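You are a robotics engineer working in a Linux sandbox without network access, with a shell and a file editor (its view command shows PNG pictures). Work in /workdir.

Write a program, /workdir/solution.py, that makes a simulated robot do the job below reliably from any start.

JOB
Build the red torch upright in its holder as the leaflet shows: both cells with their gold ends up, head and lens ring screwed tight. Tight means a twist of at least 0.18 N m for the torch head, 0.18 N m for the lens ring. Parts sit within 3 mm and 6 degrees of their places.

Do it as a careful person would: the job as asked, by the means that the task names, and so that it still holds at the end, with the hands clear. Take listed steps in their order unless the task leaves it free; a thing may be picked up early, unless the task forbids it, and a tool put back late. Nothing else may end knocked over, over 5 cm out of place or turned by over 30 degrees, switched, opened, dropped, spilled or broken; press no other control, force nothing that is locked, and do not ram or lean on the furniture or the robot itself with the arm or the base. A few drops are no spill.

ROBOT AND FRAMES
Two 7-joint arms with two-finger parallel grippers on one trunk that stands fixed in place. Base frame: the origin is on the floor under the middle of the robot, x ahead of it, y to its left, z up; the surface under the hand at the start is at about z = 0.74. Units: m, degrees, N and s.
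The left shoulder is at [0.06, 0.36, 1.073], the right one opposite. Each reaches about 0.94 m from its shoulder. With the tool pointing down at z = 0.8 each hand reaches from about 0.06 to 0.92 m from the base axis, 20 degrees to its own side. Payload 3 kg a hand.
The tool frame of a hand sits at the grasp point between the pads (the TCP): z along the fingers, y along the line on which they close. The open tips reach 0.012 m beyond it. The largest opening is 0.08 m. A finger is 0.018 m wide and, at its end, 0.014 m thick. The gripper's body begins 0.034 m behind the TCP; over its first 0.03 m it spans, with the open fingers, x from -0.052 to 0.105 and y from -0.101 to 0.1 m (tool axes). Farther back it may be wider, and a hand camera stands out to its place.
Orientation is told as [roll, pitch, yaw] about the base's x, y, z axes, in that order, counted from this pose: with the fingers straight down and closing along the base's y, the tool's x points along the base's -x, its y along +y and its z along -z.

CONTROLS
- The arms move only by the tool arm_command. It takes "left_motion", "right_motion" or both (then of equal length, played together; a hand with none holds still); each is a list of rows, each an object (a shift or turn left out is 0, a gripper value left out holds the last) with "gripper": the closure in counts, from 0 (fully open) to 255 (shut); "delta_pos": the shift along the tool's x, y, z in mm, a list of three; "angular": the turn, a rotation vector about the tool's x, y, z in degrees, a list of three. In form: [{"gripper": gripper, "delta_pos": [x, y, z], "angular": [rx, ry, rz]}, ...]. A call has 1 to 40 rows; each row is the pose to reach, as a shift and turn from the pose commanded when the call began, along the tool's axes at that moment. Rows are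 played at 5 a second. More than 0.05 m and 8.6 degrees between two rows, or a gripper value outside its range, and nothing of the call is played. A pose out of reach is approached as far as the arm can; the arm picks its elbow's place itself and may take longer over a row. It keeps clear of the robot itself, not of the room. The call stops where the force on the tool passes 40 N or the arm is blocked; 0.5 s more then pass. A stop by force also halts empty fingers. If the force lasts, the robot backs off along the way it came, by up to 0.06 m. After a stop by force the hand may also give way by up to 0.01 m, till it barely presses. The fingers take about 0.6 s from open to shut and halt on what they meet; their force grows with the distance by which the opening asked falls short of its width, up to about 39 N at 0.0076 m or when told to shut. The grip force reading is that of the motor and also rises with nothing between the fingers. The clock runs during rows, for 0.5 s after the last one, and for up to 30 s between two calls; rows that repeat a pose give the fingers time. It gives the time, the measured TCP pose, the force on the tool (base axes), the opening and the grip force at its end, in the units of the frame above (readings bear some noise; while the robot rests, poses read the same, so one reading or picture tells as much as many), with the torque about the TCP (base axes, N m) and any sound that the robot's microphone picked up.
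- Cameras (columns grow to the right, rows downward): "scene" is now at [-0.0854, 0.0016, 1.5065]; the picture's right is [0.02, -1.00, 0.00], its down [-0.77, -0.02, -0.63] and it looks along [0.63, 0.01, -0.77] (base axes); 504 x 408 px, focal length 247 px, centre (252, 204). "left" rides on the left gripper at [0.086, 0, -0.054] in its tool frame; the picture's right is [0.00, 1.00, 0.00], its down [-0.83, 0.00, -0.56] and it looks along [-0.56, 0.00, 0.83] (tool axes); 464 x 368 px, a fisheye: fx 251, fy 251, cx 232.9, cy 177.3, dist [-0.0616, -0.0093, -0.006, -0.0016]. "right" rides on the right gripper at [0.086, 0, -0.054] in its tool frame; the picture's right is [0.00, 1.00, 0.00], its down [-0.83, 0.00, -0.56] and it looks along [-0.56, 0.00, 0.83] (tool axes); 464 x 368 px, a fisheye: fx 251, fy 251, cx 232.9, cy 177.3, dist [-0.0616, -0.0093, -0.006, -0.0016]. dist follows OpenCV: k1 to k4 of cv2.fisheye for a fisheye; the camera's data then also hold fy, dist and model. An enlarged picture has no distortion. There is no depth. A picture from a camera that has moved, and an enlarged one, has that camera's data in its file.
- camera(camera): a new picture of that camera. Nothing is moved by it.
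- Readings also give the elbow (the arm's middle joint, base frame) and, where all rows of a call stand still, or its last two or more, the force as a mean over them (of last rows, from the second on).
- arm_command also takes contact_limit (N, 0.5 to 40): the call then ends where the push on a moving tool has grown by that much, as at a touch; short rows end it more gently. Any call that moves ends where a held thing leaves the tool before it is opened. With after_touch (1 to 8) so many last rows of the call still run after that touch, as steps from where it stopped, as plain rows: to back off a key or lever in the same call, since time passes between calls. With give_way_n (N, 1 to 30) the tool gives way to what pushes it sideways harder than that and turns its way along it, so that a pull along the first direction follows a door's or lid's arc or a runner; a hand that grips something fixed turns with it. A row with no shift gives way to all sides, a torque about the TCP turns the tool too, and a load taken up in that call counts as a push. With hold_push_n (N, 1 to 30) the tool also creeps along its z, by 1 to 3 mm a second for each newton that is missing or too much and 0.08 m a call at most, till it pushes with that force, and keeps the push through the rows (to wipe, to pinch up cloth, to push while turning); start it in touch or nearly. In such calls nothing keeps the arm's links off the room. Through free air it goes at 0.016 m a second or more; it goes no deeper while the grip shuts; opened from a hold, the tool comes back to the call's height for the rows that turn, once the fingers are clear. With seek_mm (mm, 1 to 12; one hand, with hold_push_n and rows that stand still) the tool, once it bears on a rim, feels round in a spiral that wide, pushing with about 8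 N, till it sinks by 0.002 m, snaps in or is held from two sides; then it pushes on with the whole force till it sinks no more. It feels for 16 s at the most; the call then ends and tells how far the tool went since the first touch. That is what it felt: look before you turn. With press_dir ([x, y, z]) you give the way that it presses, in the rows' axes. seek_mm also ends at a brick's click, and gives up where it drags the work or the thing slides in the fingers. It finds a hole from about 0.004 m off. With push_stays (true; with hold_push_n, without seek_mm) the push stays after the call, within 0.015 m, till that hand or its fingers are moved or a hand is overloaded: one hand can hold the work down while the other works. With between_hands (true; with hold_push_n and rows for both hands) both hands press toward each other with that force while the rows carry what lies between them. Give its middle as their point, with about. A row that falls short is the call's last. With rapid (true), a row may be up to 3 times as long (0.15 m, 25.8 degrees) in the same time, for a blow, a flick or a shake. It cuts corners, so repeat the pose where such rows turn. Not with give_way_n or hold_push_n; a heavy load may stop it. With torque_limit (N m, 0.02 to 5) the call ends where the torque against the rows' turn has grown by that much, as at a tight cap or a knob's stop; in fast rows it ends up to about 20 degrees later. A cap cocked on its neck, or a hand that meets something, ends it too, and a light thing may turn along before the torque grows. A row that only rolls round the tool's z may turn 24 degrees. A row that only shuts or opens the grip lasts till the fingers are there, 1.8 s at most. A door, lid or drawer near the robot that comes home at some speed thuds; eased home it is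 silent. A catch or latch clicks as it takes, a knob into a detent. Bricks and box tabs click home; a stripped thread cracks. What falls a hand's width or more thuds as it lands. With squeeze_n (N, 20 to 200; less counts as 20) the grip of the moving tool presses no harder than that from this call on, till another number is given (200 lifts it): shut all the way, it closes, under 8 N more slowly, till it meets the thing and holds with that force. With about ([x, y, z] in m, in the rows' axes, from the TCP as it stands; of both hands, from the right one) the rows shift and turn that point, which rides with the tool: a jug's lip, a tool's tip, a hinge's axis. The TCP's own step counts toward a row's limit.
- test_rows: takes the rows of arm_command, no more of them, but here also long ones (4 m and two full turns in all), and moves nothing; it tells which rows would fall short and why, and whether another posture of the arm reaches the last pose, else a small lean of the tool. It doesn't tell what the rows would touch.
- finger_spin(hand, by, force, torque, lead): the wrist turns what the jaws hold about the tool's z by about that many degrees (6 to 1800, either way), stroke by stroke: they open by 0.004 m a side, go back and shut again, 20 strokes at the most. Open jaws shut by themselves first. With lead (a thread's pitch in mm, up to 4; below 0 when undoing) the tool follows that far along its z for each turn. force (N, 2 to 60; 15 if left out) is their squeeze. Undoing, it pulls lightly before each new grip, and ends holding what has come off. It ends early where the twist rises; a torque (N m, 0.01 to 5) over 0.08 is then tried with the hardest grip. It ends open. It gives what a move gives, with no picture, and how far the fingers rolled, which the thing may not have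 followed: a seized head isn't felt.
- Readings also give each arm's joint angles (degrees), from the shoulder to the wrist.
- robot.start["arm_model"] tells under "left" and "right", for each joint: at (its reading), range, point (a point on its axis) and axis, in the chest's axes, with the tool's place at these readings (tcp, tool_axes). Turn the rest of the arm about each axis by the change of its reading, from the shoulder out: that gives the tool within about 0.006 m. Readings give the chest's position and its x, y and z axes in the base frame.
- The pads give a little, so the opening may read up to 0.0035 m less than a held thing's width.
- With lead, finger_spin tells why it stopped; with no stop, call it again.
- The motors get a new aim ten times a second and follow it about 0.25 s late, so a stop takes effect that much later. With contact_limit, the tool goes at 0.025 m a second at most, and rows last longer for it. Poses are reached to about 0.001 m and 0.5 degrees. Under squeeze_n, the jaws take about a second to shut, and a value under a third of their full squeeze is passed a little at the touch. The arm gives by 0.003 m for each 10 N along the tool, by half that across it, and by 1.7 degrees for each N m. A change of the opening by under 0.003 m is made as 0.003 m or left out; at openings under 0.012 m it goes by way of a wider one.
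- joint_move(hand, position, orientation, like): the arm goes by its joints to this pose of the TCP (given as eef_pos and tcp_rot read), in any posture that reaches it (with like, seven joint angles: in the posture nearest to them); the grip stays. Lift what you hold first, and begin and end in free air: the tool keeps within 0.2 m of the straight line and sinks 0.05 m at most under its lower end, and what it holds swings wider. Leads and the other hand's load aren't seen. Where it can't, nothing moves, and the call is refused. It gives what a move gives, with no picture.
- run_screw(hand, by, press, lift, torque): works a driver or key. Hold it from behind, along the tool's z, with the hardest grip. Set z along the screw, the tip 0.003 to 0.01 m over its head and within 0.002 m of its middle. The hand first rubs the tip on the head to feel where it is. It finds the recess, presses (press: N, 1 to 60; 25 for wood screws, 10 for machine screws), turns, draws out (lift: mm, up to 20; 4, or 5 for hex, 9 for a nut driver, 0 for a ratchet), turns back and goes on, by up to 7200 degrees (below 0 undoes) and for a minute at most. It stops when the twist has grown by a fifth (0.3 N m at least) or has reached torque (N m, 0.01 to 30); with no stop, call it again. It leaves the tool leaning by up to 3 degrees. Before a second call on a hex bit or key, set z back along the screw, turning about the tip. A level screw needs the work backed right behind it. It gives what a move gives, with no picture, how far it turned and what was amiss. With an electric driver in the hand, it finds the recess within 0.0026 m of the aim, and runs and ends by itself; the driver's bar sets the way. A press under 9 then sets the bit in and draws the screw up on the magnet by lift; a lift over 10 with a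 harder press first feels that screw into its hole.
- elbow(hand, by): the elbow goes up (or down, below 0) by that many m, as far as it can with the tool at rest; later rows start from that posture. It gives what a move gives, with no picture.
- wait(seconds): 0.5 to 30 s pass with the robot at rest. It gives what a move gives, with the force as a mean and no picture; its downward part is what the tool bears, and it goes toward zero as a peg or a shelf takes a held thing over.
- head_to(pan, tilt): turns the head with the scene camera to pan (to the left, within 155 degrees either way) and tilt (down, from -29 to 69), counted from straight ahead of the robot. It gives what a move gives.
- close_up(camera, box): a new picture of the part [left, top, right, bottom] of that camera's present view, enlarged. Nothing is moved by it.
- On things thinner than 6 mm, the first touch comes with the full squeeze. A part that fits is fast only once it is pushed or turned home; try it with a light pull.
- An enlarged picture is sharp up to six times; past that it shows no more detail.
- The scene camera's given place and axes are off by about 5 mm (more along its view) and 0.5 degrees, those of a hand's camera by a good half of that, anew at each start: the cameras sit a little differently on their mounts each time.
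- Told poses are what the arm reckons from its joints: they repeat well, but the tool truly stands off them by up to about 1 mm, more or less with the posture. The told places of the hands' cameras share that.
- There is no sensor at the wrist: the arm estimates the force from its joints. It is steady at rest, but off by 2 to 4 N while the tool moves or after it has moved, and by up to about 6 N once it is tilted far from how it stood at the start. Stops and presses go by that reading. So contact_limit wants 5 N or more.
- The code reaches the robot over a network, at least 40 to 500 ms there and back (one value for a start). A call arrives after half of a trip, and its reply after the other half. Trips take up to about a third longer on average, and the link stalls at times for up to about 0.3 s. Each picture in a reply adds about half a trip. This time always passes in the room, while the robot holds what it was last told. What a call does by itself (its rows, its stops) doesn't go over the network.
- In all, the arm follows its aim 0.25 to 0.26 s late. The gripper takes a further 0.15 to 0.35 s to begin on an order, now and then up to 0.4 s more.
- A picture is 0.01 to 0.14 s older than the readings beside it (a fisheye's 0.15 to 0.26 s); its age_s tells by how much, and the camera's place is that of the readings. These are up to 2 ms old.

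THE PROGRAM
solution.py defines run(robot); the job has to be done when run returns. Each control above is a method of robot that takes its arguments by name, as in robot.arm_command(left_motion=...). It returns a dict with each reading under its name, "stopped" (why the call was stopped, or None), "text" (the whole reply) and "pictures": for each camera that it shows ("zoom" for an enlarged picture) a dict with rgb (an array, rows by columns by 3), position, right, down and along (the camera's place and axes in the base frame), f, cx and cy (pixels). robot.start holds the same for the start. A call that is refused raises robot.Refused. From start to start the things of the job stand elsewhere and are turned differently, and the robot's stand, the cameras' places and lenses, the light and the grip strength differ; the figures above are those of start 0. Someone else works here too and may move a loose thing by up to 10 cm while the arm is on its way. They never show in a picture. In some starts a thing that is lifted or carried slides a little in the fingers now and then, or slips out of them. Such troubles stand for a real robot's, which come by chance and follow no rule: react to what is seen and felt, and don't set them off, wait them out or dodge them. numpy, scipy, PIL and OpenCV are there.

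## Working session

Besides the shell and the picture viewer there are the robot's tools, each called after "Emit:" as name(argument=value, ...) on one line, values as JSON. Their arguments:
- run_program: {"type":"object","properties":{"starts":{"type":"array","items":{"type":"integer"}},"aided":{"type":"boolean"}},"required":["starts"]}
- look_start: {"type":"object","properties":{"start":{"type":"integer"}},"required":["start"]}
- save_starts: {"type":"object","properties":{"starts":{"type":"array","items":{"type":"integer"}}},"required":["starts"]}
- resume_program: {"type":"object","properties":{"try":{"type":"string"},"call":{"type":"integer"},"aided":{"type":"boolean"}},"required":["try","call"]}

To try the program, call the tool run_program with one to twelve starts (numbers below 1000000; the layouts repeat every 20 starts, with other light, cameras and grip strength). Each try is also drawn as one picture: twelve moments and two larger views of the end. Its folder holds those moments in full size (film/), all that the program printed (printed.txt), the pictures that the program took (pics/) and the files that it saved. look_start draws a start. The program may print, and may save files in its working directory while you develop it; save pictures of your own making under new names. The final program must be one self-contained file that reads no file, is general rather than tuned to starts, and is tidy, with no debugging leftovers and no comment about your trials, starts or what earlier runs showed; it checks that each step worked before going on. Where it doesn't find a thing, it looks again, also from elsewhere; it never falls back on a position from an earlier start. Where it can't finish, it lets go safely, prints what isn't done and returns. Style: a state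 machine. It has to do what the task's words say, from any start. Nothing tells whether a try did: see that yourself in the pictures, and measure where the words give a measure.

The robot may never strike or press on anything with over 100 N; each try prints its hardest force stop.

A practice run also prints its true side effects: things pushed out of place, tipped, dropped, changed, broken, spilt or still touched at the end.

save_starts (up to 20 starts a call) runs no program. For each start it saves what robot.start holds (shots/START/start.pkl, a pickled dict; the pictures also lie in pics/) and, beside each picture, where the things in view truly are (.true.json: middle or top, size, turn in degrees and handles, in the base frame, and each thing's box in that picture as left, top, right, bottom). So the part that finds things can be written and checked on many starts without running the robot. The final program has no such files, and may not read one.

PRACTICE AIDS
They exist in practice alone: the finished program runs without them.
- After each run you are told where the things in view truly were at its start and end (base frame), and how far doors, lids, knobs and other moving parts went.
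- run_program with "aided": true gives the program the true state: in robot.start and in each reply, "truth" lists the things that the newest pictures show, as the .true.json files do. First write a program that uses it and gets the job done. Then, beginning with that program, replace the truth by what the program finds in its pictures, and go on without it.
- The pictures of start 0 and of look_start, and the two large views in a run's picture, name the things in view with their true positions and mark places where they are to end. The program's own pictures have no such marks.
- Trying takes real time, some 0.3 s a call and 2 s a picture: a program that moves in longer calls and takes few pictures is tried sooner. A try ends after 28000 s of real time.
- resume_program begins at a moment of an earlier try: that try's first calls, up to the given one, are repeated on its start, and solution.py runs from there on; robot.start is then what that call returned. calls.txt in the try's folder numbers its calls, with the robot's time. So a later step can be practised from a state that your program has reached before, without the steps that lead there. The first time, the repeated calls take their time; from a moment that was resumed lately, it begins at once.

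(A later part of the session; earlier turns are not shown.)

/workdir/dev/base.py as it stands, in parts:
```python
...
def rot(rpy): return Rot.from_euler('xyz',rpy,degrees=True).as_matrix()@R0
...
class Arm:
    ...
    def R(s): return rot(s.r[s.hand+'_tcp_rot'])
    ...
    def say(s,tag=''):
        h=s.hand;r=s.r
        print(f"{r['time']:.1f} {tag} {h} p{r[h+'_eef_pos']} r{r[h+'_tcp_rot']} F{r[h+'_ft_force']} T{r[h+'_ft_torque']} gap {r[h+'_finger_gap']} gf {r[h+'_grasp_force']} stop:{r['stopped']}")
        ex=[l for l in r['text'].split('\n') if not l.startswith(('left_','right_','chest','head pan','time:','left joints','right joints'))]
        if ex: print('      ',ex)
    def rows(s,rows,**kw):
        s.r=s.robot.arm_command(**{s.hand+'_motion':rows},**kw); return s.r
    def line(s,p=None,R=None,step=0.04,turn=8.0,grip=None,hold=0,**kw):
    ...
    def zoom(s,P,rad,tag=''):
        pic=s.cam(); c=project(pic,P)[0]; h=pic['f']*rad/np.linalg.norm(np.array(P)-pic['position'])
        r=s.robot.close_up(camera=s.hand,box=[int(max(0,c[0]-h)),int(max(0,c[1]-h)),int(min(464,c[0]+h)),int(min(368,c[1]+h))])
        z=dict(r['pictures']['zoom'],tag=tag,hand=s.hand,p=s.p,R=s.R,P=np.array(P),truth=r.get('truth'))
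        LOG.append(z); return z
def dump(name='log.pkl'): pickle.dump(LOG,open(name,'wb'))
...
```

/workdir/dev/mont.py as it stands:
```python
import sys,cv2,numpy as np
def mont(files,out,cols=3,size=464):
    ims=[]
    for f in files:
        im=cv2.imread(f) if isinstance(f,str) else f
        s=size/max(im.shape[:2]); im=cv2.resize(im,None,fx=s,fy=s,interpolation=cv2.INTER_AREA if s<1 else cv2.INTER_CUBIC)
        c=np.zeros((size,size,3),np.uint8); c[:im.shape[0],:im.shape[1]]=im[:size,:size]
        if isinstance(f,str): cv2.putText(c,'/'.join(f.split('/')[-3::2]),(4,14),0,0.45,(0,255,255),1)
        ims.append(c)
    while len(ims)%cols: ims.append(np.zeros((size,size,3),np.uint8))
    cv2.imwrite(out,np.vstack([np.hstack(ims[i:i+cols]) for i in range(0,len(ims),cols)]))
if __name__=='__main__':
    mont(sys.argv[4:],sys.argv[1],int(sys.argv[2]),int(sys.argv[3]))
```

```bash
cd /workdir; ls runs/*start0; cut -c1-170 runs/*start0/printed.txt | head -30; find . -name "log.pkl"
```

```text
calls.txt
film
film.png
log.pkl
pics
printed.txt
solution.py
[ 0.08700667  0.0003     -0.05355194] [[-1.00697979e-04 -8.26683282e-01 -5.62658023e-01]
 [ 1.00000000e+00 -4.00000000e-04  4.00000000e-04]
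 [-3.99824858e-04 -5.62658023e-01  8.26683282e-01]] [ 0.0853 -0.0004 -0.0549] [[ 5.000e-04 -8.265e-01 -5.630e-01]
 [ 1.000e+00  6.000e-04  0.000e+00]
 [ 4.000e-04 -5.630e-01  8.265e-01]]
2.7  right p[0.4997, -0.0295, 1.05] r[-0.2, 0.0, 0.0] F[-2.6, 1.7, 0.3] T[-0.32, -0.24, 0.05] gap 0.08 gf 0.0 stop:None
4.0  right p[0.6006, -0.0303, 1.0001] r[0.0, 0.2, 0.0] F[-2.3, 1.0, 1.7] T[-0.12, -0.34, 0.0] gap 0.08 gf 0.0 stop:None
5.8  right p[0.5989, -0.0298, 1.0002] r[0.3, 19.8, 0.2] F[-1.1, 2.0, -0.7] T[-0.48, 0.03, 0.1] gap 0.08 gf 0.1 stop:None
9.2  right p[0.6004, -0.0297, 0.9996] r[-0.2, 0.0, 90.0] F[-2.7, 2.5, -1.3] T[-0.37, -0.12, 0.04] gap 0.08 gf 0.0 stop:None
14.9  right p[0.5999, -0.03, 1.0001] r[-0.4, 0.0, -90.0] F[-1.7, 2.6, 0.7] T[-0.39, -0.17, 0.06] gap 0.08 gf 0.1 stop:None
18.3  right p[0.6003, -0.0305, 1.0003] r[-0.4, 0.0, 0.0] F[-3.4, 3.0, -0.4] T[-0.53, -0.2, 0.08] gap 0.08 gf 0.1 stop:None
19.9  right p[0.5994, -0.0303, 1.0] r[0.3, 19.8, -0.1] F[-2.5, 1.2, 1.8] T[-0.32, -0.31, -0.06] gap 0.08 gf 0.0 stop:None
21.6  right p[0.601, -0.0297, 0.9003] r[0.2, 0.0, 0.0] F[-2.7, 2.3, 0.4] T[-0.45, -0.2, 0.17] gap 0.08 gf 0.0 stop:None
23.2  right p[0.5989, -0.0302, 0.8999] r[-0.3, 19.8, 0.0] F[-0.6, 1.4, 1.3] T[-0.61, -0.04, -0.02] gap 0.08 gf 0.2 stop:None
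26.6  right p[0.6007, -0.0298, 0.8999] r[0.3, -0.3, 90.3] F[-0.2, 3.5, 0.6] T[-0.46, -0.06, 0.09] gap 0.08 gf 0.0 stop:None
33.0  right p[0.5991, -0.0291, 0.8996] r[0.3, -0.4, -90.3] F[-1.6, 2.3, -0.4] T[-0.37, -0.12, 0.05] gap 0.08 gf 0.0 stop:None
34.8  right p[0.5982, -0.0286, 0.8996] r[0.3, -0.2, -79.5] F[-1.5, -0.3, 0.8] T[-0.22, -0.15, 0.07] gap 0.08 gf 0.0 stop:None
       ['right hand out of reach, approached as far as the arm can: row 2 (row 2: joint 2, 7 at its end (1 is at the shoulder); short by 0.002 m and 4.0 degrees)']
36.8  right p[0.5989, -0.0308, 0.8993] r[0.3, -0.3, -79.4] F[-3.1, 1.8, 1.1] T[-0.47, -0.17, 0.02] gap 0.08 gf 0.1 stop:None
       ['right hand out of reach, approached as far as the arm can: row 1 (row 1: joint 7 at its end (1 is at the shoulder); short by 0.001 m and 7.0 degrees)']
39.8  right p[0.5989, -0.031, 0.9303] r[0.3, -0.2, -79.5] F[-3.2, 2.1, 1.1] T[-0.25, -0.33, -0.12] gap 0.08 gf 0.1 stop:None
       ['right hand out of reach, approached as far as the arm can: row 1 (row 1: joint 7 at its end (1 is at the shoulder); short by 0.009 m and 8.0 degrees)']
41.0  right p[0.5989, -0.031, 0.9303] r[0.3, -0.2, -79.5] F[-3.1, 2.1, 1.0] T[-0.26, -0.32, -0.12] gap 0.08 gf 0.0 stop:None
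       ['right hand out of reach, approached as far as the arm can: row 1 (row 1: joint 7 at its end (1 is at the shoulder); short by 0.01 m and 8.0 degrees)']
42.2  right p[0.5989, -0.031, 0.9303] r[0.3, -0.2, -79.5] F[-3.1, 2.1, 1.1] T[-0.25, -0.32, -0.12] gap 0.08 gf 0.0 stop:None
       ['right hand out of reach, approached as far as the arm can: row 1 (row 1: joint 7 at its end (1 is at the shoulder); short by 0.006 m and 8.0 degrees)']
43.4  right p[0.5989, -0.031, 0.9303] r[0.3, -0.2, -79.5] F[-3.1, 2.1, 1.1] T[-0.26, -0.33, -0.13] gap 0.08 gf 0.1 stop:None
       ['right hand out of reach, approached as far as the arm can: row 1 (row 1: joint 7 at its end (1 is at the shoulder); short by 0.015 m and 8.0 degrees)']
46.4  right p[0.5986, -0.0307, 0.93] r[0.3, -0.2, -79.5] F[-3.1, 2.5, 1.3] T[-0.51, -0.26, -0.08] gap 0.08 gf 0.0 stop:None
       ['right hand out of reach, approached as far as the arm can: row 1 (row 1: joint 7 at its end (1 is at the shoulder); short by 0.019 m and 8.0 degrees)']
./runs/004_start0/log.pkl
```

```bash
cd /workdir && Z=(runs/004_start0/pics/*zoom.png); echo ${#Z[@]}; python3 dev/mont.py view/a.png 4 400 ${Z[@]:0:4} ${Z[@]:6:4} ${Z[@]: -8}
```

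```text
36
```

View /workdir/view/a.png

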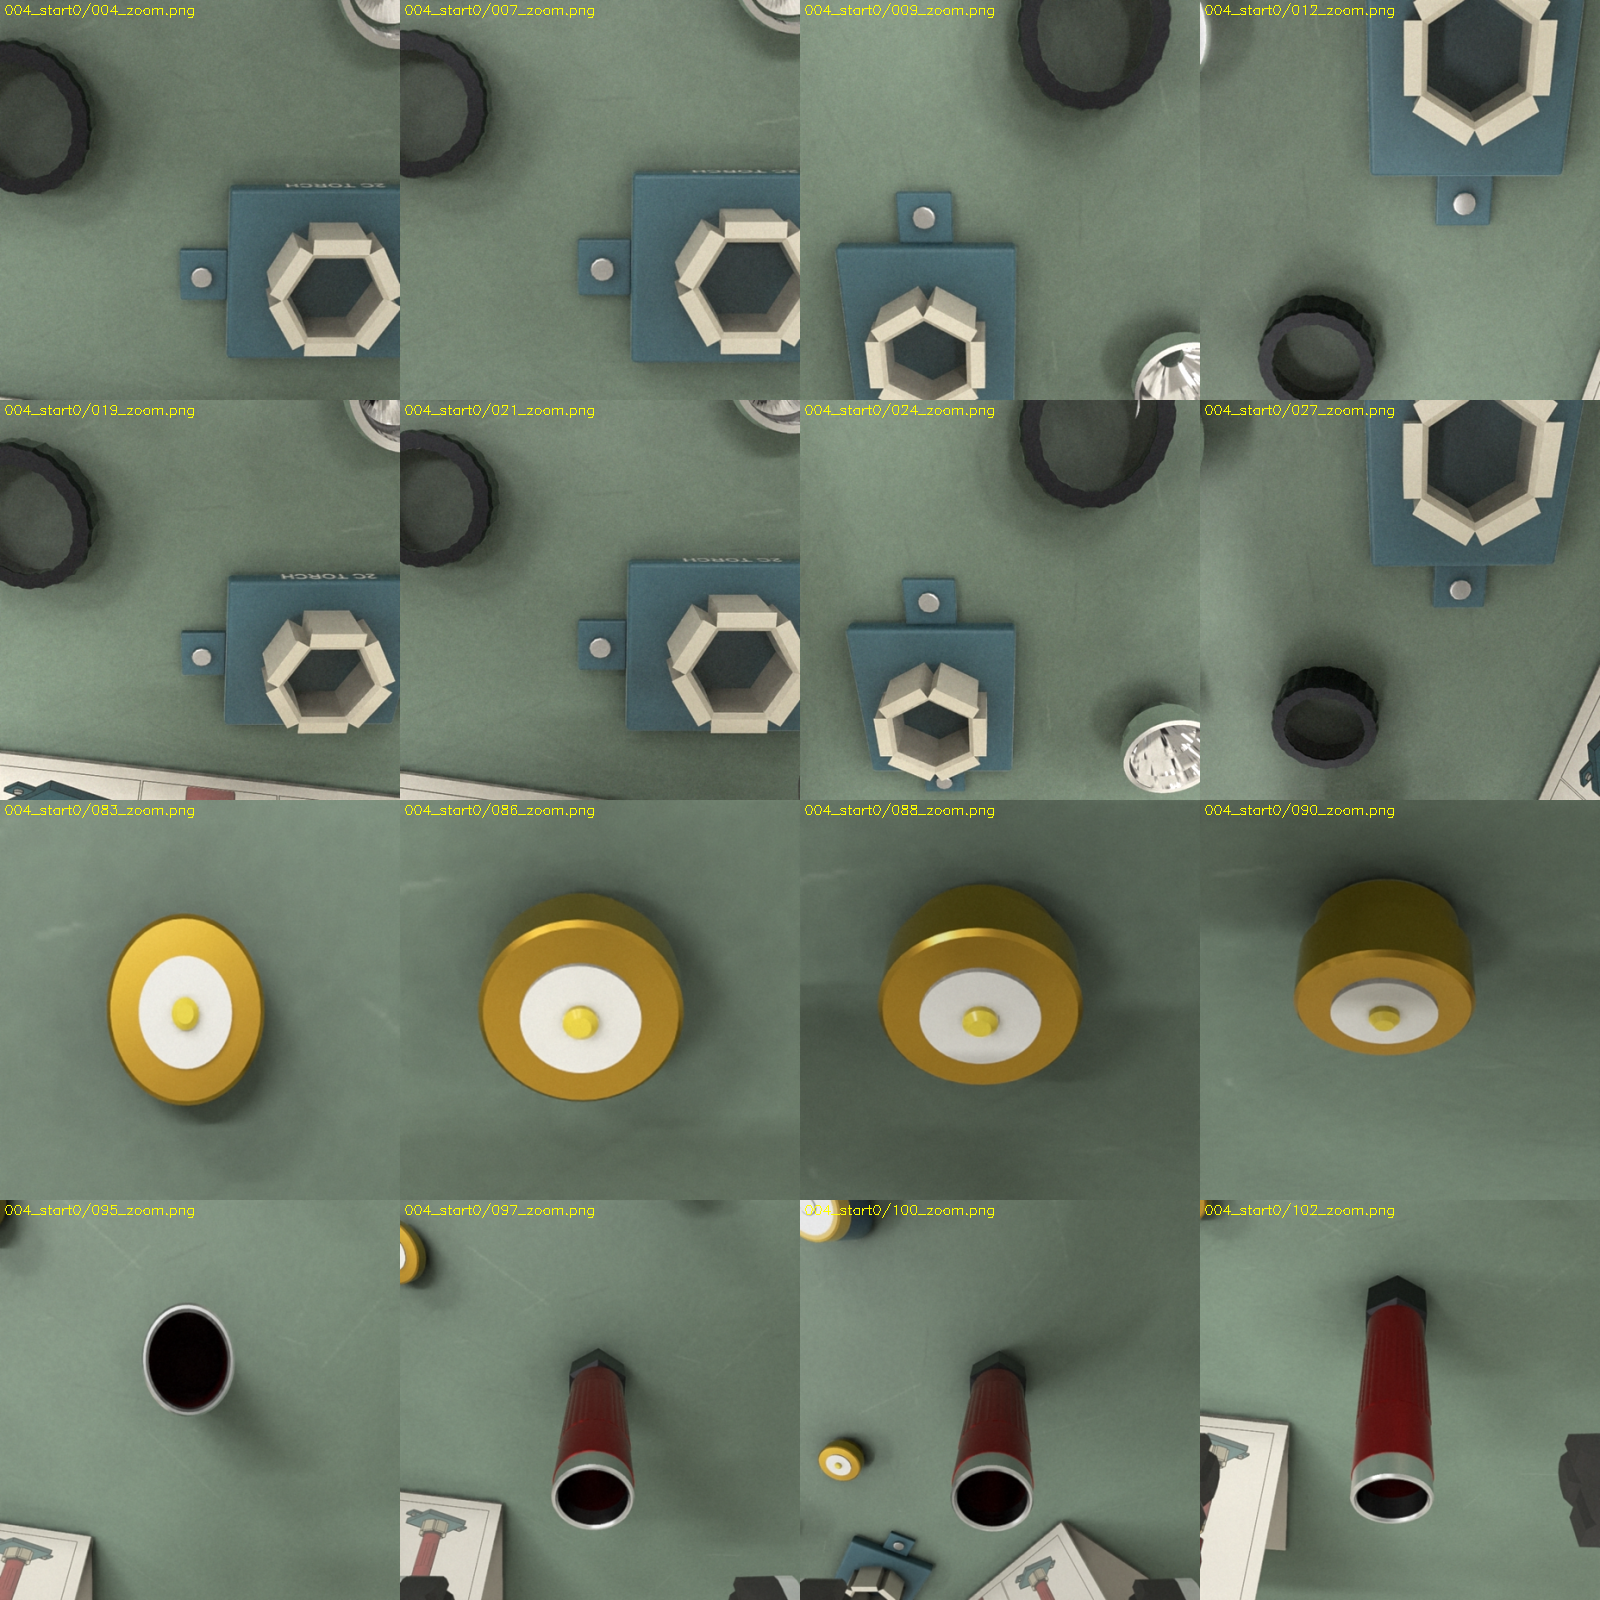

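```bash
cd /workdir && cat > dev/tools.py <<'EOF'
import json,cv2,pickle,numpy as np,sys
sys.path.insert(0,'/workdir/dev')
def load(f):
    d=json.load(open(f.replace('.png','.json')))
    d={k:(np.array(v) if isinstance(v,list) else v) for k,v in d.items()}
    d['rgb']=cv2.imread(f)[...,::-1].copy(); return d
def ray(p,uv):
    d=p['right']*(uv[0]-p['cx'])/p['f']+p['down']*(uv[1]-p['cy'])/p['f']+p['along']
    return d/np.linalg.norm(d)
def tri(obs):
    A=np.zeros((3,3));b=np.zeros(3)
    for p,uv in obs:
        d=ray(p,uv);M=np.eye(3)-np.outer(d,d);A+=M;b+=M@p['position']
    return np.linalg.solve(A,b)
def gridview(rgb,box,s):
    x0,y0,x1,y1=box
    im=cv2.resize(rgb[y0:y1,x0:x1,::-1],None,fx=s,fy=s,interpolation=cv2.INTER_CUBIC)
    for x in range((x0//20+1)*20,x1,20):
        X=int((x-x0+.5)*s); cv2.line(im,(X,0),(X,6),(0,255,255),1); cv2.putText(im,str(x),(X-10,18),0,0.35,(0,255,255),1)
    for y in range((y0//20+1)*20,y1,20):
        Y=int((y-y0+.5)*s); cv2.line(im,(0,Y),(6,Y),(0,255,255),1); cv2.putText(im,str(y),(8,Y+4),0,0.35,(0,255,255),1)
    return im
EOF
python3 -c "
import sys; sys.path.insert(0,'dev')
from tools import *
a=load('runs/003_start8/pics/012_zoom.png');b=load('runs/003_start8/pics/016_zoom.png')
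A=gridview(a['rgb'],(90,200,310,410),4);B=gridview(b['rgb'],(90,180,310,390),4)
cv2.imwrite('view/a.png',np.hstack([A,B]))
"
```

```text
(no output)
```

View /workdir/view/a.png

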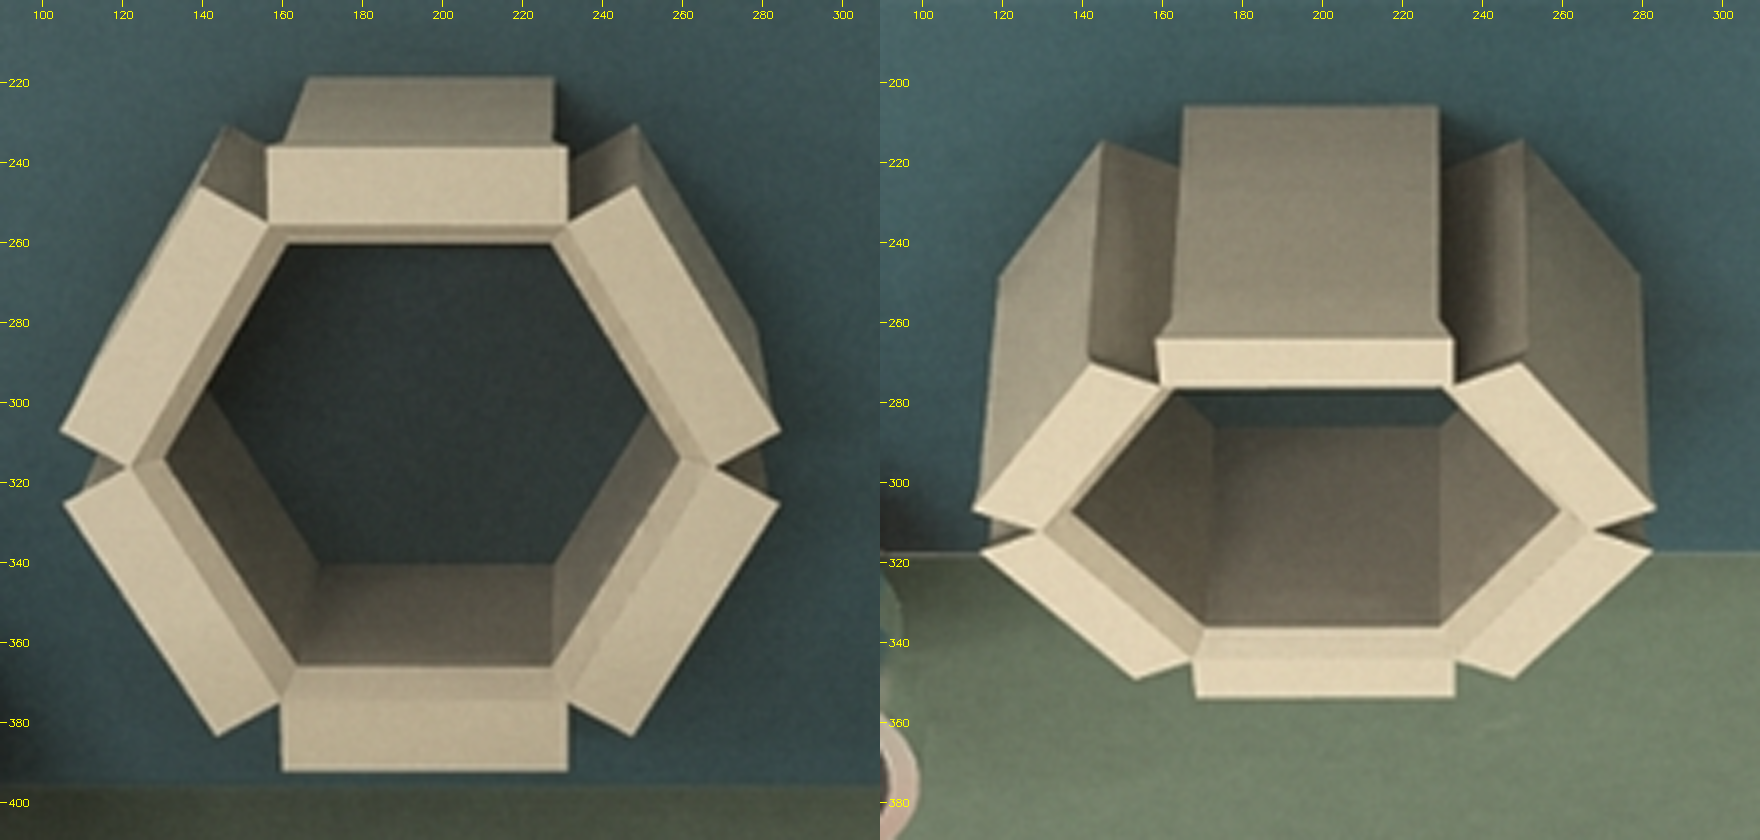

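```bash
cd /workdir && python3 -c "
import sys; sys.path.insert(0,'dev')
from tools import *
np.set_printoptions(precision=4,suppress=True)
a=load('runs/003_start8/pics/012_zoom.png');b=load('runs/003_start8/pics/016_zoom.png')
def A(x,y): return (90+x/4-.5,200+y/4-.5)
def B(x,y): return (90+(x-880)/4-.5,180+y/4-.5)
for n,pa,pb in [('outer near l',(267,147),(1156,339)),('outer near r',(568,147),(1453,339)),('outer far l',(282,771),(1196,697)),('outer far r',(568,771),(1454,697)),('top inner L',(132,467),(1040,529)),('top inner R',(716,467),(1595,529)),('cham L',(165,458),(1071,511)),('cham R',(682,458),(1560,511)),('cham far l',(298,666),(1204,627)),('cham far r',(552,666),(1440,627)),('floor far l',(320,564),(1214,427)),('floor far r',(553,564),(1440,427)),('base near l',(308,77),(1183,106)),('base near r',(554,77),(1438,106))]:
    print(n,tri([(a,A(*pa)),(b,B(*pb))]))
for n,pa,pb in [('boltL',(36,289),(503-464,248)),('boltR',(362,289),(826-464,247)),('plate far R',(325,396),(785-464,317)),('plate near R',(331,180),(802-464,173))]:
    print(n,tri([(a,pa),(b,pb)]))
"
```

```text
outer near l [ 0.6525 -0.0835  0.772 ]
outer near r [ 0.6525 -0.0604  0.7721]
outer far l [ 0.7049 -0.0836  0.7717]
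outer far r [ 0.7048 -0.0604  0.7718]
top inner L [ 0.6788 -0.095   0.7716]
top inner R [ 0.6787 -0.0487  0.7717]
cham L [ 0.6787 -0.0925  0.7699]
cham R [ 0.6785 -0.0515  0.7699]
cham far l [ 0.6966 -0.0824  0.7697]
cham far r [ 0.6965 -0.0617  0.7697]
floor far l [ 0.6965 -0.0824  0.7478]
floor far r [ 0.6965 -0.0618  0.7479]
base near l [ 0.6525 -0.0825  0.748 ]
base near r [ 0.6525 -0.0617  0.748 ]
boltL [ 0.6787 -0.129   0.7443]
boltR [ 0.6786 -0.0149  0.7439]
plate far R [ 0.7183 -0.0267  0.7464]
plate near R [ 0.6396 -0.0272  0.7457]
```

```bash
cd /workdir && python3 -c "
import sys; sys.path.insert(0,'dev')
from tools import *
from base import *
np.set_printoptions(precision=4,suppress=True,linewidth=200)
L=pickle.load(open('runs/004_start0/log.pkl','rb'))
for z in L[:12]+L[-8:]:
    A=z['R'].T@np.c_[z['right'],z['down'],z['along']]
    print(z['hand'],z['tag'],z['R'].T@(z['position']-z['p']),A[:,2],A[:,0],z['f'],z['cx'],z['cy'],z['rgb'].shape)
for i in range(8):
    d=pickle.load(open(f'shots/{i}/start.pkl','rb'))
    for h in ('left','right'):
        z=d['pictures'][h];R=rot(d[h+'_tcp_rot'])
        print(i,h,R.T@(z['position']-d[h+'_eef_pos']),R.T@z['along'],z['f'],z['fy'],z['cx'],z['cy'],z['dist'],z['rgb'].shape,d['pictures']['scene']['f'])
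"
```

```text
right holder [ 0.0852 -0.0003 -0.0541] [-0.5645  0.      0.8254] [0.0007 1.     0.0005] 805.3 231.4 512.9 (464, 464, 3)
right holder [ 0.0849 -0.0004 -0.0552] [-0.5624  0.0005  0.8268] [ 0.0006  1.     -0.0001] 977.6 237.6 286.1 (464, 464, 3)
right holder [ 0.0868 -0.0007 -0.0547] [-0.5626 -0.0018  0.8267] [-0.0023  1.      0.0007] 810.0 227.2 516.4 (464, 464, 3)
right holder [ 0.0853  0.0012 -0.0546] [-0.5627  0.0019  0.8267] [ 0.0013  1.     -0.0015] 810.0 227.2 516.4 (464, 464, 3)
right holder [ 0.0851 -0.0004 -0.0546] [-0.5637 -0.0004  0.8259] [-0.0022  1.     -0.0011] 809.3 223.4 516.3 (464, 464, 3)
right holder [ 0.0849 -0.     -0.055 ] [-0.562  -0.001   0.8271] [-0.0005  1.      0.0009] 987.0 235.4 288.9 (464, 464, 3)
right holder [ 0.0853 -0.0003 -0.0546] [-0.563  -0.0001  0.8265] [0.     1.     0.0001] 552.9 234.4 346.3 (464, 464, 3)
right holder [ 0.085  -0.0002 -0.0549] [-0.5623  0.      0.8269] [0.0002 1.     0.0001] 638.9 228.4 199.0 (464, 464, 3)
right holder [ 0.0867 -0.001  -0.0548] [-0.5624 -0.0013  0.8268] [-0.0018  1.      0.0003] 554.1 231.5 344.5 (464, 464, 3)
right holder [ 0.0858  0.0014 -0.0549] [-0.5619  0.0001  0.8272] [0.0004 1.     0.    ] 552.2 230.1 340.2 (464, 464, 3)
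right holder [ 0.0858  0.0011 -0.0545] [-0.5628  0.0009  0.8266] [ 0.0013  1.     -0.0002] 556.7 228.5 338.3 (464, 464, 3)
right holder [ 0.0856  0.0013 -0.0545] [-0.5619  0.0002  0.8272] [-0.0002  1.     -0.0004] 549.6 230.0 344.4 (464, 464, 3)
left lamp insert [ 0.0876  0.0003 -0.0524] [-0.5642  0.0001  0.8256] [-0.0001  1.     -0.0002] 1108.1 236.8 1009.1 (464, 464, 3)
left lamp insert [ 0.0867  0.0003 -0.0539] [-0.5621  0.0008  0.8271] [ 0.0001  1.     -0.001 ] 1363.5 236.8 390.3 (464, 464, 3)
left lamp insert [ 0.0872  0.0001 -0.0536] [-0.563   0.0002  0.8265] [0.0014 1.     0.0006] 976.5 231.3 131.3 (464, 464, 3)
left lamp insert [ 0.0866  0.     -0.0537] [-0.5622  0.0001  0.827 ] [0.001  1.     0.0005] 1051.4 241.3 -251.8 (464, 464, 3)
left torch barrel [ 0.0873  0.0004 -0.0528] [-0.5637  0.0017  0.826 ] [ 0.0011  1.     -0.0012] 439.0 232.9 496.3 (464, 464, 3)
left torch barrel [ 0.0867  0.0003 -0.0534] [-0.5614  0.0012  0.8275] [ 0.0005  1.     -0.001 ] 413.4 236.8 317.3 (464, 464, 3)
left torch barrel [ 0.0872 -0.0007 -0.0531] [-0.5609  0.0034  0.8279] [ 0.0018  1.     -0.0029] 414.6 235.4 319.9 (464, 464, 3)
left torch barrel [ 0.0869  0.0006 -0.0538] [-0.5625 -0.0009  0.8268] [-0.0012  1.      0.0002] 513.9 237.3 122.5 (464, 464, 3)
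0 left [ 0.087   0.0003 -0.0536] [-0.5627  0.0004  0.8267] 251.0 251.0 232.9 177.3 [-0.0616 -0.0093 -0.006  -0.0016] (368, 464, 3) 246.7
0 right [ 0.0853 -0.0004 -0.0549] [-0.563   0.      0.8265] 251.0 251.0 232.9 177.3 [-0.0616 -0.0093 -0.006  -0.0016] (368, 464, 3) 246.7
1 left [ 0.0856  0.0004 -0.0534] [-0.5625  0.0008  0.8268] 251.0 251.0 232.9 177.3 [-0.0616 -0.0093 -0.006  -0.0016] (368, 464, 3) 220.6
1 right [ 0.0869 -0.0005 -0.0547] [-0.5631  0.0008  0.8264] 251.0 251.0 232.9 177.3 [-0.0616 -0.0093 -0.006  -0.0016] (368, 464, 3) 220.6
2 left [ 0.0874  0.0001 -0.0533] [-0.5624 -0.0019  0.8269] 251.0 251.0 232.9 177.3 [-0.0616 -0.0093 -0.006  -0.0016] (368, 464, 3) 233.0
2 right [ 0.0846  0.     -0.0552] [-0.5624 -0.0013  0.8269] 251.0 251.0 232.9 177.3 [-0.0616 -0.0093 -0.006  -0.0016] (368, 464, 3) 233.0
3 left [ 0.0852 -0.0002 -0.0534] [-0.5605 -0.0005  0.8281] 251.0 251.0 232.9 177.3 [-0.0616 -0.0093 -0.006  -0.0016] (368, 464, 3) 202.4
3 right [ 0.0875 -0.0001 -0.0548] [-0.5603  0.0006  0.8283] 251.0 251.0 232.9 177.3 [-0.0616 -0.0093 -0.006  -0.0016] (368, 464, 3) 202.4
4 left [ 0.0849 -0.001  -0.0531] [-0.5626  0.0013  0.8267] 251.0 251.0 232.9 177.3 [-0.0616 -0.0093 -0.006  -0.0016] (368, 464, 3) 255.6
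4 right [ 0.0874  0.001  -0.0549] [-0.5625  0.001   0.8269] 251.0 251.0 232.9 177.3 [-0.0616 -0.0093 -0.006  -0.0016] (368, 464, 3) 255.6
5 left [ 0.086  -0.0011 -0.0533] [-0.562  -0.0018  0.8272] 251.0 251.0 232.9 177.3 [-0.0616 -0.0093 -0.006  -0.0016] (368, 464, 3) 230.0
5 right [ 0.0866  0.0016 -0.0547] [-0.5627 -0.0021  0.8266] 251.0 251.0 232.9 177.3 [-0.0616 -0.0093 -0.006  -0.0016] (368, 464, 3) 230.0
6 left [ 0.0853  0.0002 -0.0533] [-0.5618 -0.0006  0.8273] 251.0 251.0 232.9 177.3 [-0.0616 -0.0093 -0.006  -0.0016] (368, 464, 3) 258.6
6 right [ 0.0875 -0.0004 -0.0546] [-0.5611  0.0001  0.8278] 251.0 251.0 232.9 177.3 [-0.0616 -0.0093 -0.006  -0.0016] (368, 464, 3) 258.6
7 left [ 0.0871  0.001  -0.053 ] [-0.562  -0.0005  0.8272] 251.0 251.0 232.9 177.3 [-0.0616 -0.0093 -0.006  -0.0016] (368, 464, 3) 231.4
7 right [ 0.0847 -0.0014 -0.0549] [-0.5624 -0.0002  0.8269] 251.0 251.0 232.9 177.3 [-0.0616 -0.0093 -0.006  -0.0016] (368, 464, 3) 231.4
```

```bash
cd /workdir && cat > dev/vis0.py <<'EOF'
import numpy as np, cv2
from scipy.spatial.transform import Rotation as Rot
LUM=np.array([1,1,1.])/3
def rv(w): return cv2.Rodrigues(np.asarray(w,float))[0]
class Shot:
    def __init__(s,pic):
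        s.img=cv2.GaussianBlur(pic['rgb'].astype(np.float32),(0,0),0.8)
        s.C0=np.array(pic['position']); A=np.c_[pic['right'],pic['down'],pic['along']]
        u,_,vt=np.linalg.svd(A); s.A0=u@vt
        s.f=pic['f']; s.c=np.array([pic['cx'],pic['cy']])-0.5
        s.mount(np.zeros(6))
    def mount(s,m):
        s.C=s.C0+s.A0@m[:3]; s.A=s.A0@rv(m[3:])
    def project(s,P):
        d=(P-s.C)@s.A
        return s.c+s.f*d[...,:2]/d[...,2:]
    def sample(s,uv):
        uv=uv.astype(np.float32)
        return cv2.remap(s.img,uv[...,0],uv[...,1],cv2.INTER_LINEAR,borderMode=cv2.BORDER_REPLICATE)
def normals(shot,P,T,O):
    uv=shot.project(P); t=shot.project(P+1e-4*T)-uv; o=shot.project(P+1e-4*O)-uv
    n=np.c_[t[:,1],-t[:,0]]; n/=np.linalg.norm(n,axis=1)[:,None]+1e-12
    return uv,n*np.where((n*o).sum(1)<0,-1,1)[:,None]
def find_edges(shot,P,T,O,W,reach,least=2.0):
    uv,n=normals(shot,P,T,O)
    s=np.arange(-reach-1.5,reach+1.51,0.5)
    v=np.einsum('nsc,nc->ns',shot.sample(uv[:,None]+s[None,:,None]*n[:,None]),W)
    g=(v[:,:-4]-v[:,4:])/2; s=s[2:-2]
    peak=(g[:,1:-1]>=g[:,:-2])&(g[:,1:-1]>g[:,2:])
    sc=np.where(peak,g[:,1:-1],0)*np.exp(-0.5*(s[1:-1]/reach)**2)
    k=sc.argmax(1)+1; i=np.arange(len(P))
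    a,b,c=g[i,k-1],g[i,k],g[i,k+1]
    d=s[k]+0.5*np.clip(0.5*(a-c)/np.minimum(a-2*b+c,-1e-6),-1,1)
    h,w=shot.img.shape[:2]
    ok=(sc.max(1)>least)&(uv[:,0]>3)&(uv[:,0]<w-4)&(uv[:,1]>3)&(uv[:,1]<h-4)
    return uv+d[:,None]*n,n,ok
def solve(res,x,scale,prior=None,steps=3):
    x=np.array(x,float)
    for _ in range(steps):
        r=res(x); J=np.array([(res(x+1e-6*e)-r)/1e-6 for e in np.eye(len(x))]).T
        w=1/(1+(r/scale)**2)**2
        H=J.T@(J*w[:,None]); g=J.T@(w*r)
        if prior is not None:
            H+=np.diag(1/prior[1]**2); g+=(x-prior[0])/prior[1]**2
        x-=np.linalg.solve(H+1e-9*np.eye(len(x)),g)
    return x,H
def seg(a,b,out,n,w=LUM):
    a,b=np.array(a,float),np.array(b,float); t=np.linspace(.12,.88,n)[:,None]
    return np.c_[a+t*(b-a),np.tile((b-a)/np.linalg.norm(b-a),(n,1)),np.tile(out,(n,1)),np.tile(w,(n,1))]
def circle(r,z,sign,n,w=LUM,c=(0,0)):
    a=np.arange(n)*2*np.pi/n; u=np.c_[np.cos(a),np.sin(a),0*a]
    return np.c_[r*u+[c[0],c[1],z],u[:,[1,0,2]]*[-1,1,0],sign*u,np.tile(w,(n,1))]
def place(E,R,p):
    return E[:,:3]@R.T+p,E[:,3:6]@R.T,E[:,6:9]@R.T,E[:,9:12]
def holder_edges(g=(0.0179,0.030,0.0262,0.032,0.01155,0.057,0.004,0.004)):
    ai,zi,ao,zo,hw,by,br,bz=g
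    wall=np.r_[seg([ao,-hw,zo],[ao,hw,zo],[1,0,0],14),seg([ai,-ai*.577,zi],[ai,ai*.577,zi],[-1,0,0],12),
               seg([.0215,hw,zo],[ao,hw,zo],[0,1,0],3),seg([.0215,-hw,zo],[ao,-hw,zo],[0,-1,0],3)]
    out=[np.hstack(place(wall,rv([0,0,k*np.pi/3]),0)) for k in range(6)]
    return np.vstack(out+[circle(br,bz,1,20,c=(0,s*by)) for s in (1,-1)])
def draw(shot,P,ok=None,s=2,col=(0,255,0)):
    im=cv2.resize(np.clip(shot.img,0,255).astype(np.uint8)[...,::-1],None,fx=s,fy=s,interpolation=cv2.INTER_CUBIC)
    for i,q in enumerate(shot.project(P)):
        cv2.circle(im,tuple(int(v) for v in np.clip((q+.5)*s*4,-1e5,1e5)),3,col if ok is None or ok[i] else (255,0,255),-1,cv2.LINE_AA,2)
    return im
EOF
cat dev/base.py > solution.py; cat >> solution.py <<'EOF'
def run(robot):
    L=Arm(robot,'left');Rr=Arm(robot,'right')
    H=np.array([0.6787,-0.072,0.765])
    for A in (Rr,L):
        A.line([A.p[0],A.p[1],1.02])
        for dx,dy,z,yaw,pitch in [(0,0,1.0,0,0),(0,0,1.0,80,0),(0,0,.92,80,0),(0,0,.92,0,0),(0,0,.92,-80,0),(0,0,1.0,-80,0),(0,0,.92,0,20),(-.06,0,.92,0,0),(0,.06,.92,0,0),(0,-.06,.92,0,0),(.04,0,.92,0,0),(0,0,.92,0,0)]:
            A.line([H[0]+dx,H[1]+dy,z],rot([0,pitch,yaw]));A.say()
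            A.zoom(H,0.07,'holder')
        print('small moves')
        for d in ([1,0,0],[0.5,0,0],[0.3,0,0],[-0.3,0,0],[-0.5,0,0],[-1,0,0],[0,.5,0],[0,-.5,0],[0,-.5,0],[0,0,10],[0,0,-10],[0,0,-2],[0,0,0],[20,0,0],[0,0,0],[-20,0,0],[0,0,0]):
            p=A.p; A.rows([{'delta_pos':list(A.R.T@np.array(d))}]); print(d,np.round((A.p-p)*1000,1),A.r[A.hand+'_tcp_rot'],A.F)
        print('iterate')
        for tgt in ([0.66,-0.05,0.95],[0.68,-0.07,0.93],[0.68,-0.07,0.95]):
            for k in range(4):
                A.line(tgt,rot([0,0,0]),hold=(2 if k==0 else 0)); print(np.round((A.p-tgt)*1000,1),A.r[A.hand+'_tcp_rot'],A.F)
        A.line([0.5,-0.45 if A is Rr else 0.4,1.05])
    dump()
EOF
```

```text
(no output)
```

Emit:
run_program(starts=[8])

```text
start 8: the program ran to its end; ended at 157 s after 110 calls; force stops 0; side effects: none; picture: runs/005_start8/film.png
truly, at the start (base frame, m): torch barrel middle [0.513, 0.028, 0.808], turned 66.0 degrees; round cell middle [0.702, 0.096, 0.765], turned 33.0 degrees; round cell middle [0.688, 0.185, 0.765], turned 131.0 degrees; lamp insert middle [0.627, 0.051, 0.75], turned 59.0 degrees; mirror cup middle [0.715, -0.131, 0.758], turned 177.0 degrees; torch head middle [0.568, -0.045, 0.765], turned 92.0 degrees; lens ring middle [0.684, -0.321, 0.749], turned -175.0 degrees; lantern globe middle [0.59, -0.425, 0.782], turned -90.0 degrees; diffuser middle [0.58, -0.53, 0.775], turned -90.0 degrees; lantern hood middle [0.74, -0.46, 0.763], turned -90.0 degrees; thumb nut middle [0.55, -0.62, 0.748], turned -90.0 degrees
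truly, at the end (base frame, m): torch barrel middle [0.513, 0.028, 0.808], turned 66.0 degrees; round cell middle [0.702, 0.096, 0.765], turned 33.0 degrees; round cell middle [0.688, 0.185, 0.765], turned 131.0 degrees; lamp insert middle [0.627, 0.051, 0.75], turned 59.0 degrees; mirror cup middle [0.715, -0.131, 0.758], turned 177.0 degrees; torch head middle [0.568, -0.045, 0.765], turned 92.0 degrees; lens ring middle [0.684, -0.321, 0.749], turned -175.0 degrees; lantern globe middle [0.59, -0.425, 0.782], turned -90.0 degrees; diffuser middle [0.58, -0.53, 0.775], turned -90.0 degrees; thumb nut middle [0.55, -0.62, 0.748], turned -90.0 degrees; thumb nut middle [0.55, -0.68, 0.748], turned -90.0 degrees; lantern hood middle [0.74, -0.46, 0.763], turned -90.0 degrees; lantern base middle [0.68, -0.65, 0.815], turned -90.0 degrees; bulb middle [0.58, -0.785, 0.767], turned -90.0 degrees
0.7, -1.1, -0.4] T[0.12, -0.12, 0.03] gap 0.0799 gf 0.2 stop:None
       ['left hand out of reach, approached as far as the arm can: row 8 (row 8: the arm is stretched; short by 0.007 m and 7.0 degrees)']
105.2  left p[0.6186, -0.0718, 0.9206] r[0.1, 0.1, -0.1] F[-1.0, -1.0, 0.9] T[0.09, -0.17, 0.0] gap 0.0799 gf 0.1 stop:None
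107.6  left p[0.6784, -0.0116, 0.92] r[0.0, 0.2, 0.2] F[-1.7, -0.8, 0.7] T[0.21, -0.27, 0.08] gap 0.0799 gf 0.0 stop:None
110.2  left p[0.6784, -0.1335, 0.9205] r[0.1, -0.1, -0.1] F[-2.0, -0.6, 0.3] T[0.0, -0.24, -0.11] gap 0.0799 gf 0.0 stop:None
112.5  left p[0.7184, -0.0711, 0.9193] r[-0.3, 0.1, 0.0] F[-1.2, -1.2, 0.6] T[0.15, -0.16, 0.1] gap 0.0799 gf 0.1 stop:None
115.2  left p[0.6799, -0.0725, 0.9195] r[0.3, -0.1, 0.0] F[-0.8, -0.8, -0.1] T[0.09, -0.26, -0.07] gap 0.0799 gf 0.1 stop:None
small moves
[1, 0, 0] [0.1 1.1 1.2] [0.2, -0.1, 0.0] [-0.9 -1.4  0.6]
[0.5, 0, 0] [ 1.2 -0.3 -0.8] [0.3, -0.1, 0.0] [-1.2 -1.4  0.7]
[0.3, 0, 0] [-0.2 -0.2  0.4] [0.3, -0.1, 0.0] [-1.7 -1.7  0.9]
[-0.3, 0, 0] [0. 0. 0.] [0.3, -0.1, 0.0] [-1.7 -1.7  0.9]
[-0.5, 0, 0] [0. 0. 0.] [0.3, -0.1, 0.0] [-1.6 -1.6  1.1]
[-1, 0, 0] [-1.2  0.  -0.2] [0.3, -0.1, 0.0] [-1.2 -1.4  0.7]
[0, 0.5, 0] [ 0.2  1.2 -0.3] [0.3, -0.1, 0.0] [-1.6 -0.9  0.4]
[0, -0.5, 0] [ 0.  -1.1  0.4] [0.3, -0.1, 0.0] [-1.4 -0.5 -0.2]
[0, -0.5, 0] [ 0.1  0.  -0.1] [0.3, -0.1, 0.0] [-1.5 -0.5 -0.2]
[0, 0, 10] [-1.1  0.   9.1] [0.3, -0.1, 0.0] [-0.8 -0.8  0.4]
[0, 0, -10] [ 0.2 -0.1 -9.2] [0.3, -0.1, 0.0] [-0.9  0.1  0.7]
[0, 0, -2] [-0.3  0.  -2.2] [0.3, -0.1, 0.0] [-0.4  0.1  1.5]
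[0, 0, 0] [0.  0.  0.1] [0.3, -0.1, 0.0] [-0.3  0.2  1.3]
[20, 0, 0] [19.9 -0.4 -0.1] [0.2, -0.1, 0.0] [-0.9 -1.5  1.1]
[0, 0, 0] [-0.1  0.3 -0.1] [0.3, -0.1, 0.0] [-1.2 -1.4  0.4]
[-20, 0, 0] [-19.5  -0.2  -0.3] [0.3, -0.2, 0.0] [-0.5 -1.2 -0.3]
[0, 0, 0] [ 0.  -0.2  0.4] [0.3, -0.1, 0.0] [-0.9 -1.5  0. ]
iterate
[0.2 0.5 0.1] [-0.2, 0.0, 0.0] [-1.4 -0.5 -0.4]
[ 0.2 -0.7  0. ] [-0.2, 0.0, 0.0] [-1.  -0.7  0.4]
[0.1 0.3 0. ] [0.3, 0.0, 0.0] [-1.2 -0.9  1.3]
[-0.4  0.6  0. ] [-0.2, -0.1, 0.1] [-0.5 -1.3  1.1]
[ 0.2 -0.6 -0.4] [0.3, 0.0, 0.0] [-0.9 -0.8  0.1]
[ 0.2 -0.3 -0.3] [-0.2, 0.1, 0.0] [-1.1 -1.4  0.9]
[-0.4  0.2  1. ] [-0.2, 0.0, 0.0] [-1.  -0.4  0.2]
[ 0.5  0.2 -0.5] [0.3, 0.0, 0.0] [-2.  -1.1  1.8]
[-0.7  0.7  0.1] [-0.2, 0.1, 0.0] [-1.6 -1.2 -0.6]
[ 0.2 -0.4 -0.2] [-0.2, 0.1, 0.0] [-1.9 -0.7 -0.4]
[ 0.1 -0.5 -0.2] [0.4, 0.1, 0.0] [-0.7  0.1 -0.8]
[ 0.2  1.1 -0.4] [-0.2, -0.4, 0.0] [-1.2 -1.7  0.1]
```

```bash
cd /workdir; cut -c1-130 runs/005*/printed.txt | head -46
```

```text
4.0  right p[0.6791, -0.0726, 1.0002] r[-0.2, 0.1, -0.1] F[-1.4, 0.0, 0.8] T[-0.12, -0.18, 0.03] gap 0.0799 gf 0.0 stop:None
7.9  right p[0.6783, -0.0712, 0.9999] r[0.1, -0.2, 80.2] F[-0.3, 0.1, 0.5] T[0.06, -0.06, -0.01] gap 0.0799 gf 0.0 stop:None
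10.0  right p[0.6786, -0.0721, 0.9203] r[-0.2, -0.1, 80.0] F[-0.7, -0.8, 0.9] T[0.06, -0.04, 0.11] gap 0.0799 gf 0.0 stop:None
14.0  right p[0.6787, -0.0714, 0.9194] r[0.0, -0.1, -0.4] F[-1.1, -0.4, 0.6] T[0.09, -0.2, 0.1] gap 0.0799 gf 0.1 stop:None
17.9  right p[0.6788, -0.073, 0.9202] r[-0.1, 0.1, -80.0] F[-0.8, -0.2, 0.1] T[0.04, -0.06, 0.07] gap 0.0799 gf 0.1 stop:None
20.1  right p[0.6783, -0.0718, 0.9998] r[-0.1, 0.1, -79.8] F[-0.6, -1.8, -0.3] T[0.23, -0.07, 0.13] gap 0.0799 gf 0.1 stop:None
24.1  right p[0.6794, -0.0723, 0.9211] r[-0.3, 20.0, 0.0] F[-1.7, 1.0, -0.9] T[-0.05, -0.05, 0.35] gap 0.0799 gf 0.0 stop:None
26.4  right p[0.6183, -0.0723, 0.9188] r[0.2, 0.1, -0.3] F[0.2, -0.7, -0.2] T[0.04, 0.2, 0.2] gap 0.0799 gf 0.0 stop:None
28.9  right p[0.6783, -0.0116, 0.921] r[0.0, 0.0, 0.2] F[0.5, -0.3, 0.3] T[-0.04, 0.03, 0.16] gap 0.0799 gf 0.0 stop:None
31.5  right p[0.679, -0.1306, 0.9198] r[0.2, -0.2, 0.3] F[-0.4, 0.3, 0.4] T[-0.03, -0.11, 0.17] gap 0.0799 gf 0.0 stop:None
33.9  right p[0.7195, -0.0737, 0.9193] r[-0.5, 0.0, -0.4] F[-0.7, -1.4, 0.7] T[0.16, -0.13, 0.01] gap 0.0799 gf 0.0 stop:None
36.1  right p[0.6783, -0.0717, 0.9195] r[0.1, -0.1, 0.1] F[-0.9, 0.2, -0.4] T[0.03, -0.14, 0.21] gap 0.0799 gf 0.0 stop:None
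small moves
[1, 0, 0] [1.1 0.1 1.2] [0.1, 0.0, 0.1] [-0.8  0.8 -0.1]
[0.5, 0, 0] [ 0.1  0.2 -0.6] [0.1, 0.0, 0.1] [-0.8  0.8 -0.3]
[0.3, 0, 0] [ 1.  -0.2  0. ] [0.1, 0.0, 0.1] [-0.7  0.9 -0.3]
[-0.3, 0, 0] [-0.1  0.  -0.1] [0.1, 0.0, 0.1] [-0.7  0.9 -0.4]
[-0.5, 0, 0] [-1.   0.1  0.1] [0.1, 0.0, 0.1] [-0.5  0.9 -0.1]
[-1, 0, 0] [-1.   0.1  0. ] [0.1, 0.0, 0.1] [-0.4  0.7 -0.2]
[0, 0.5, 0] [0.  0.  0.1] [0.1, 0.0, 0.1] [-0.4  0.6 -0.1]
[0, -0.5, 0] [0. 0. 0.] [0.1, 0.0, 0.1] [-0.4  0.6 -0.1]
[0, -0.5, 0] [0. 0. 0.] [0.1, 0.0, 0.1] [-0.4  0.7 -0.1]
[0, 0, 10] [ 0.  -0.5  9.5] [0.1, 0.0, 0.1] [-0.5  0.3 -0.4]
[0, 0, -10] [-0.2  0.3 -9.7] [0.1, 0.0, 0.1] [-0.2  0.3  0.9]
[0, 0, -2] [ 0.1  0.1 -1.2] [0.1, 0.0, 0.1] [-0.2  0.2  0.9]
[0, 0, 0] [ 0.1 -0.3 -0.7] [0.1, 0.0, 0.1] [-0.3 -0.2  0.6]
[20, 0, 0] [19.8 -0.1  0.4] [0.1, 0.1, 0.1] [ 0.1 -0.9  0.2]
[0, 0, 0] [ 0.  -0.5 -0.3] [0.1, 0.0, 0.1] [ 0.  -1.3  0.2]
[-20, 0, 0] [-19.7   0.1   0.4] [0.1, -0.1, 0.2] [-0.2 -1.3 -0.2]
[0, 0, 0] [0.1 0.1 0.1] [0.1, 0.0, 0.1] [-0.2 -0.9  0.1]
iterate
[ 0.  -0.3  0.1] [0.1, 0.0, 0.1] [-0.7 -1.1  0.4]
[0.1 0.8 0.1] [0.1, 0.0, 0.1] [-0.8 -0.9  0.6]
[ 0.1 -0.3 -0.1] [0.1, 0.0, 0.1] [-0.7 -0.7  0.9]
[-0.7 -0.4  0. ] [-0.2, 0.0, -0.3] [-0.6 -0.7  1.5]
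[ 0.5  0.7 -0.8] [-0.2, 0.0, -0.3] [0.4 0.5 0.3]
[ 0.2 -1.6  0.9] [0.3, 0.0, 0.3] [0.3 0.7 0.7]
[-0.8  0.9 -0.8] [-0.2, 0.0, 0.3] [0.4 0.2 0.6]
[0.1 0.9 0.2] [-0.2, 0.0, -0.2] [-0.2  0.2  0.2]
[ 0.1 -0.5  0. ] [0.3, 0.0, -0.2] [0.5 0.2 0. ]
[ 0.  -0.7 -0.2] [0.0, 0.0, 0.2] [ 0.9  0.5 -0.3]
[0.1 0.5 0. ] [0.0, 0.0, 0.2] [0.7 0.2 0. ]
[ 0.1  0.4 -0.1] [0.0, 0.0, -0.4] [ 0.8  0.1 -0.2]
81.8  left p[0.6788, -0.0717, 1.0013] r[0.0, 0.0, 0.0] F[-1.3, -0.4, 0.0] T[0.01, -0.2, 0.06] gap 0.0799 gf 0.0 stop:None
86.6  left p[0.6791, -0.0725, 0.9996] r[-0.1, 0.1, 79.9] F[-1.4, -1.6, 0.9] T[0.08, -0.29, -0.12] gap 0.0799 gf 0.1 stop:None
88.9  left p[0.6786, -0.0722, 0.9196] r[-0.1, 0.1, 79.8] F[-1.1, -1.3, 0.3] T[0.24, -0.25, 0.02] gap 0.0799 gf 0.0 stop:None
```

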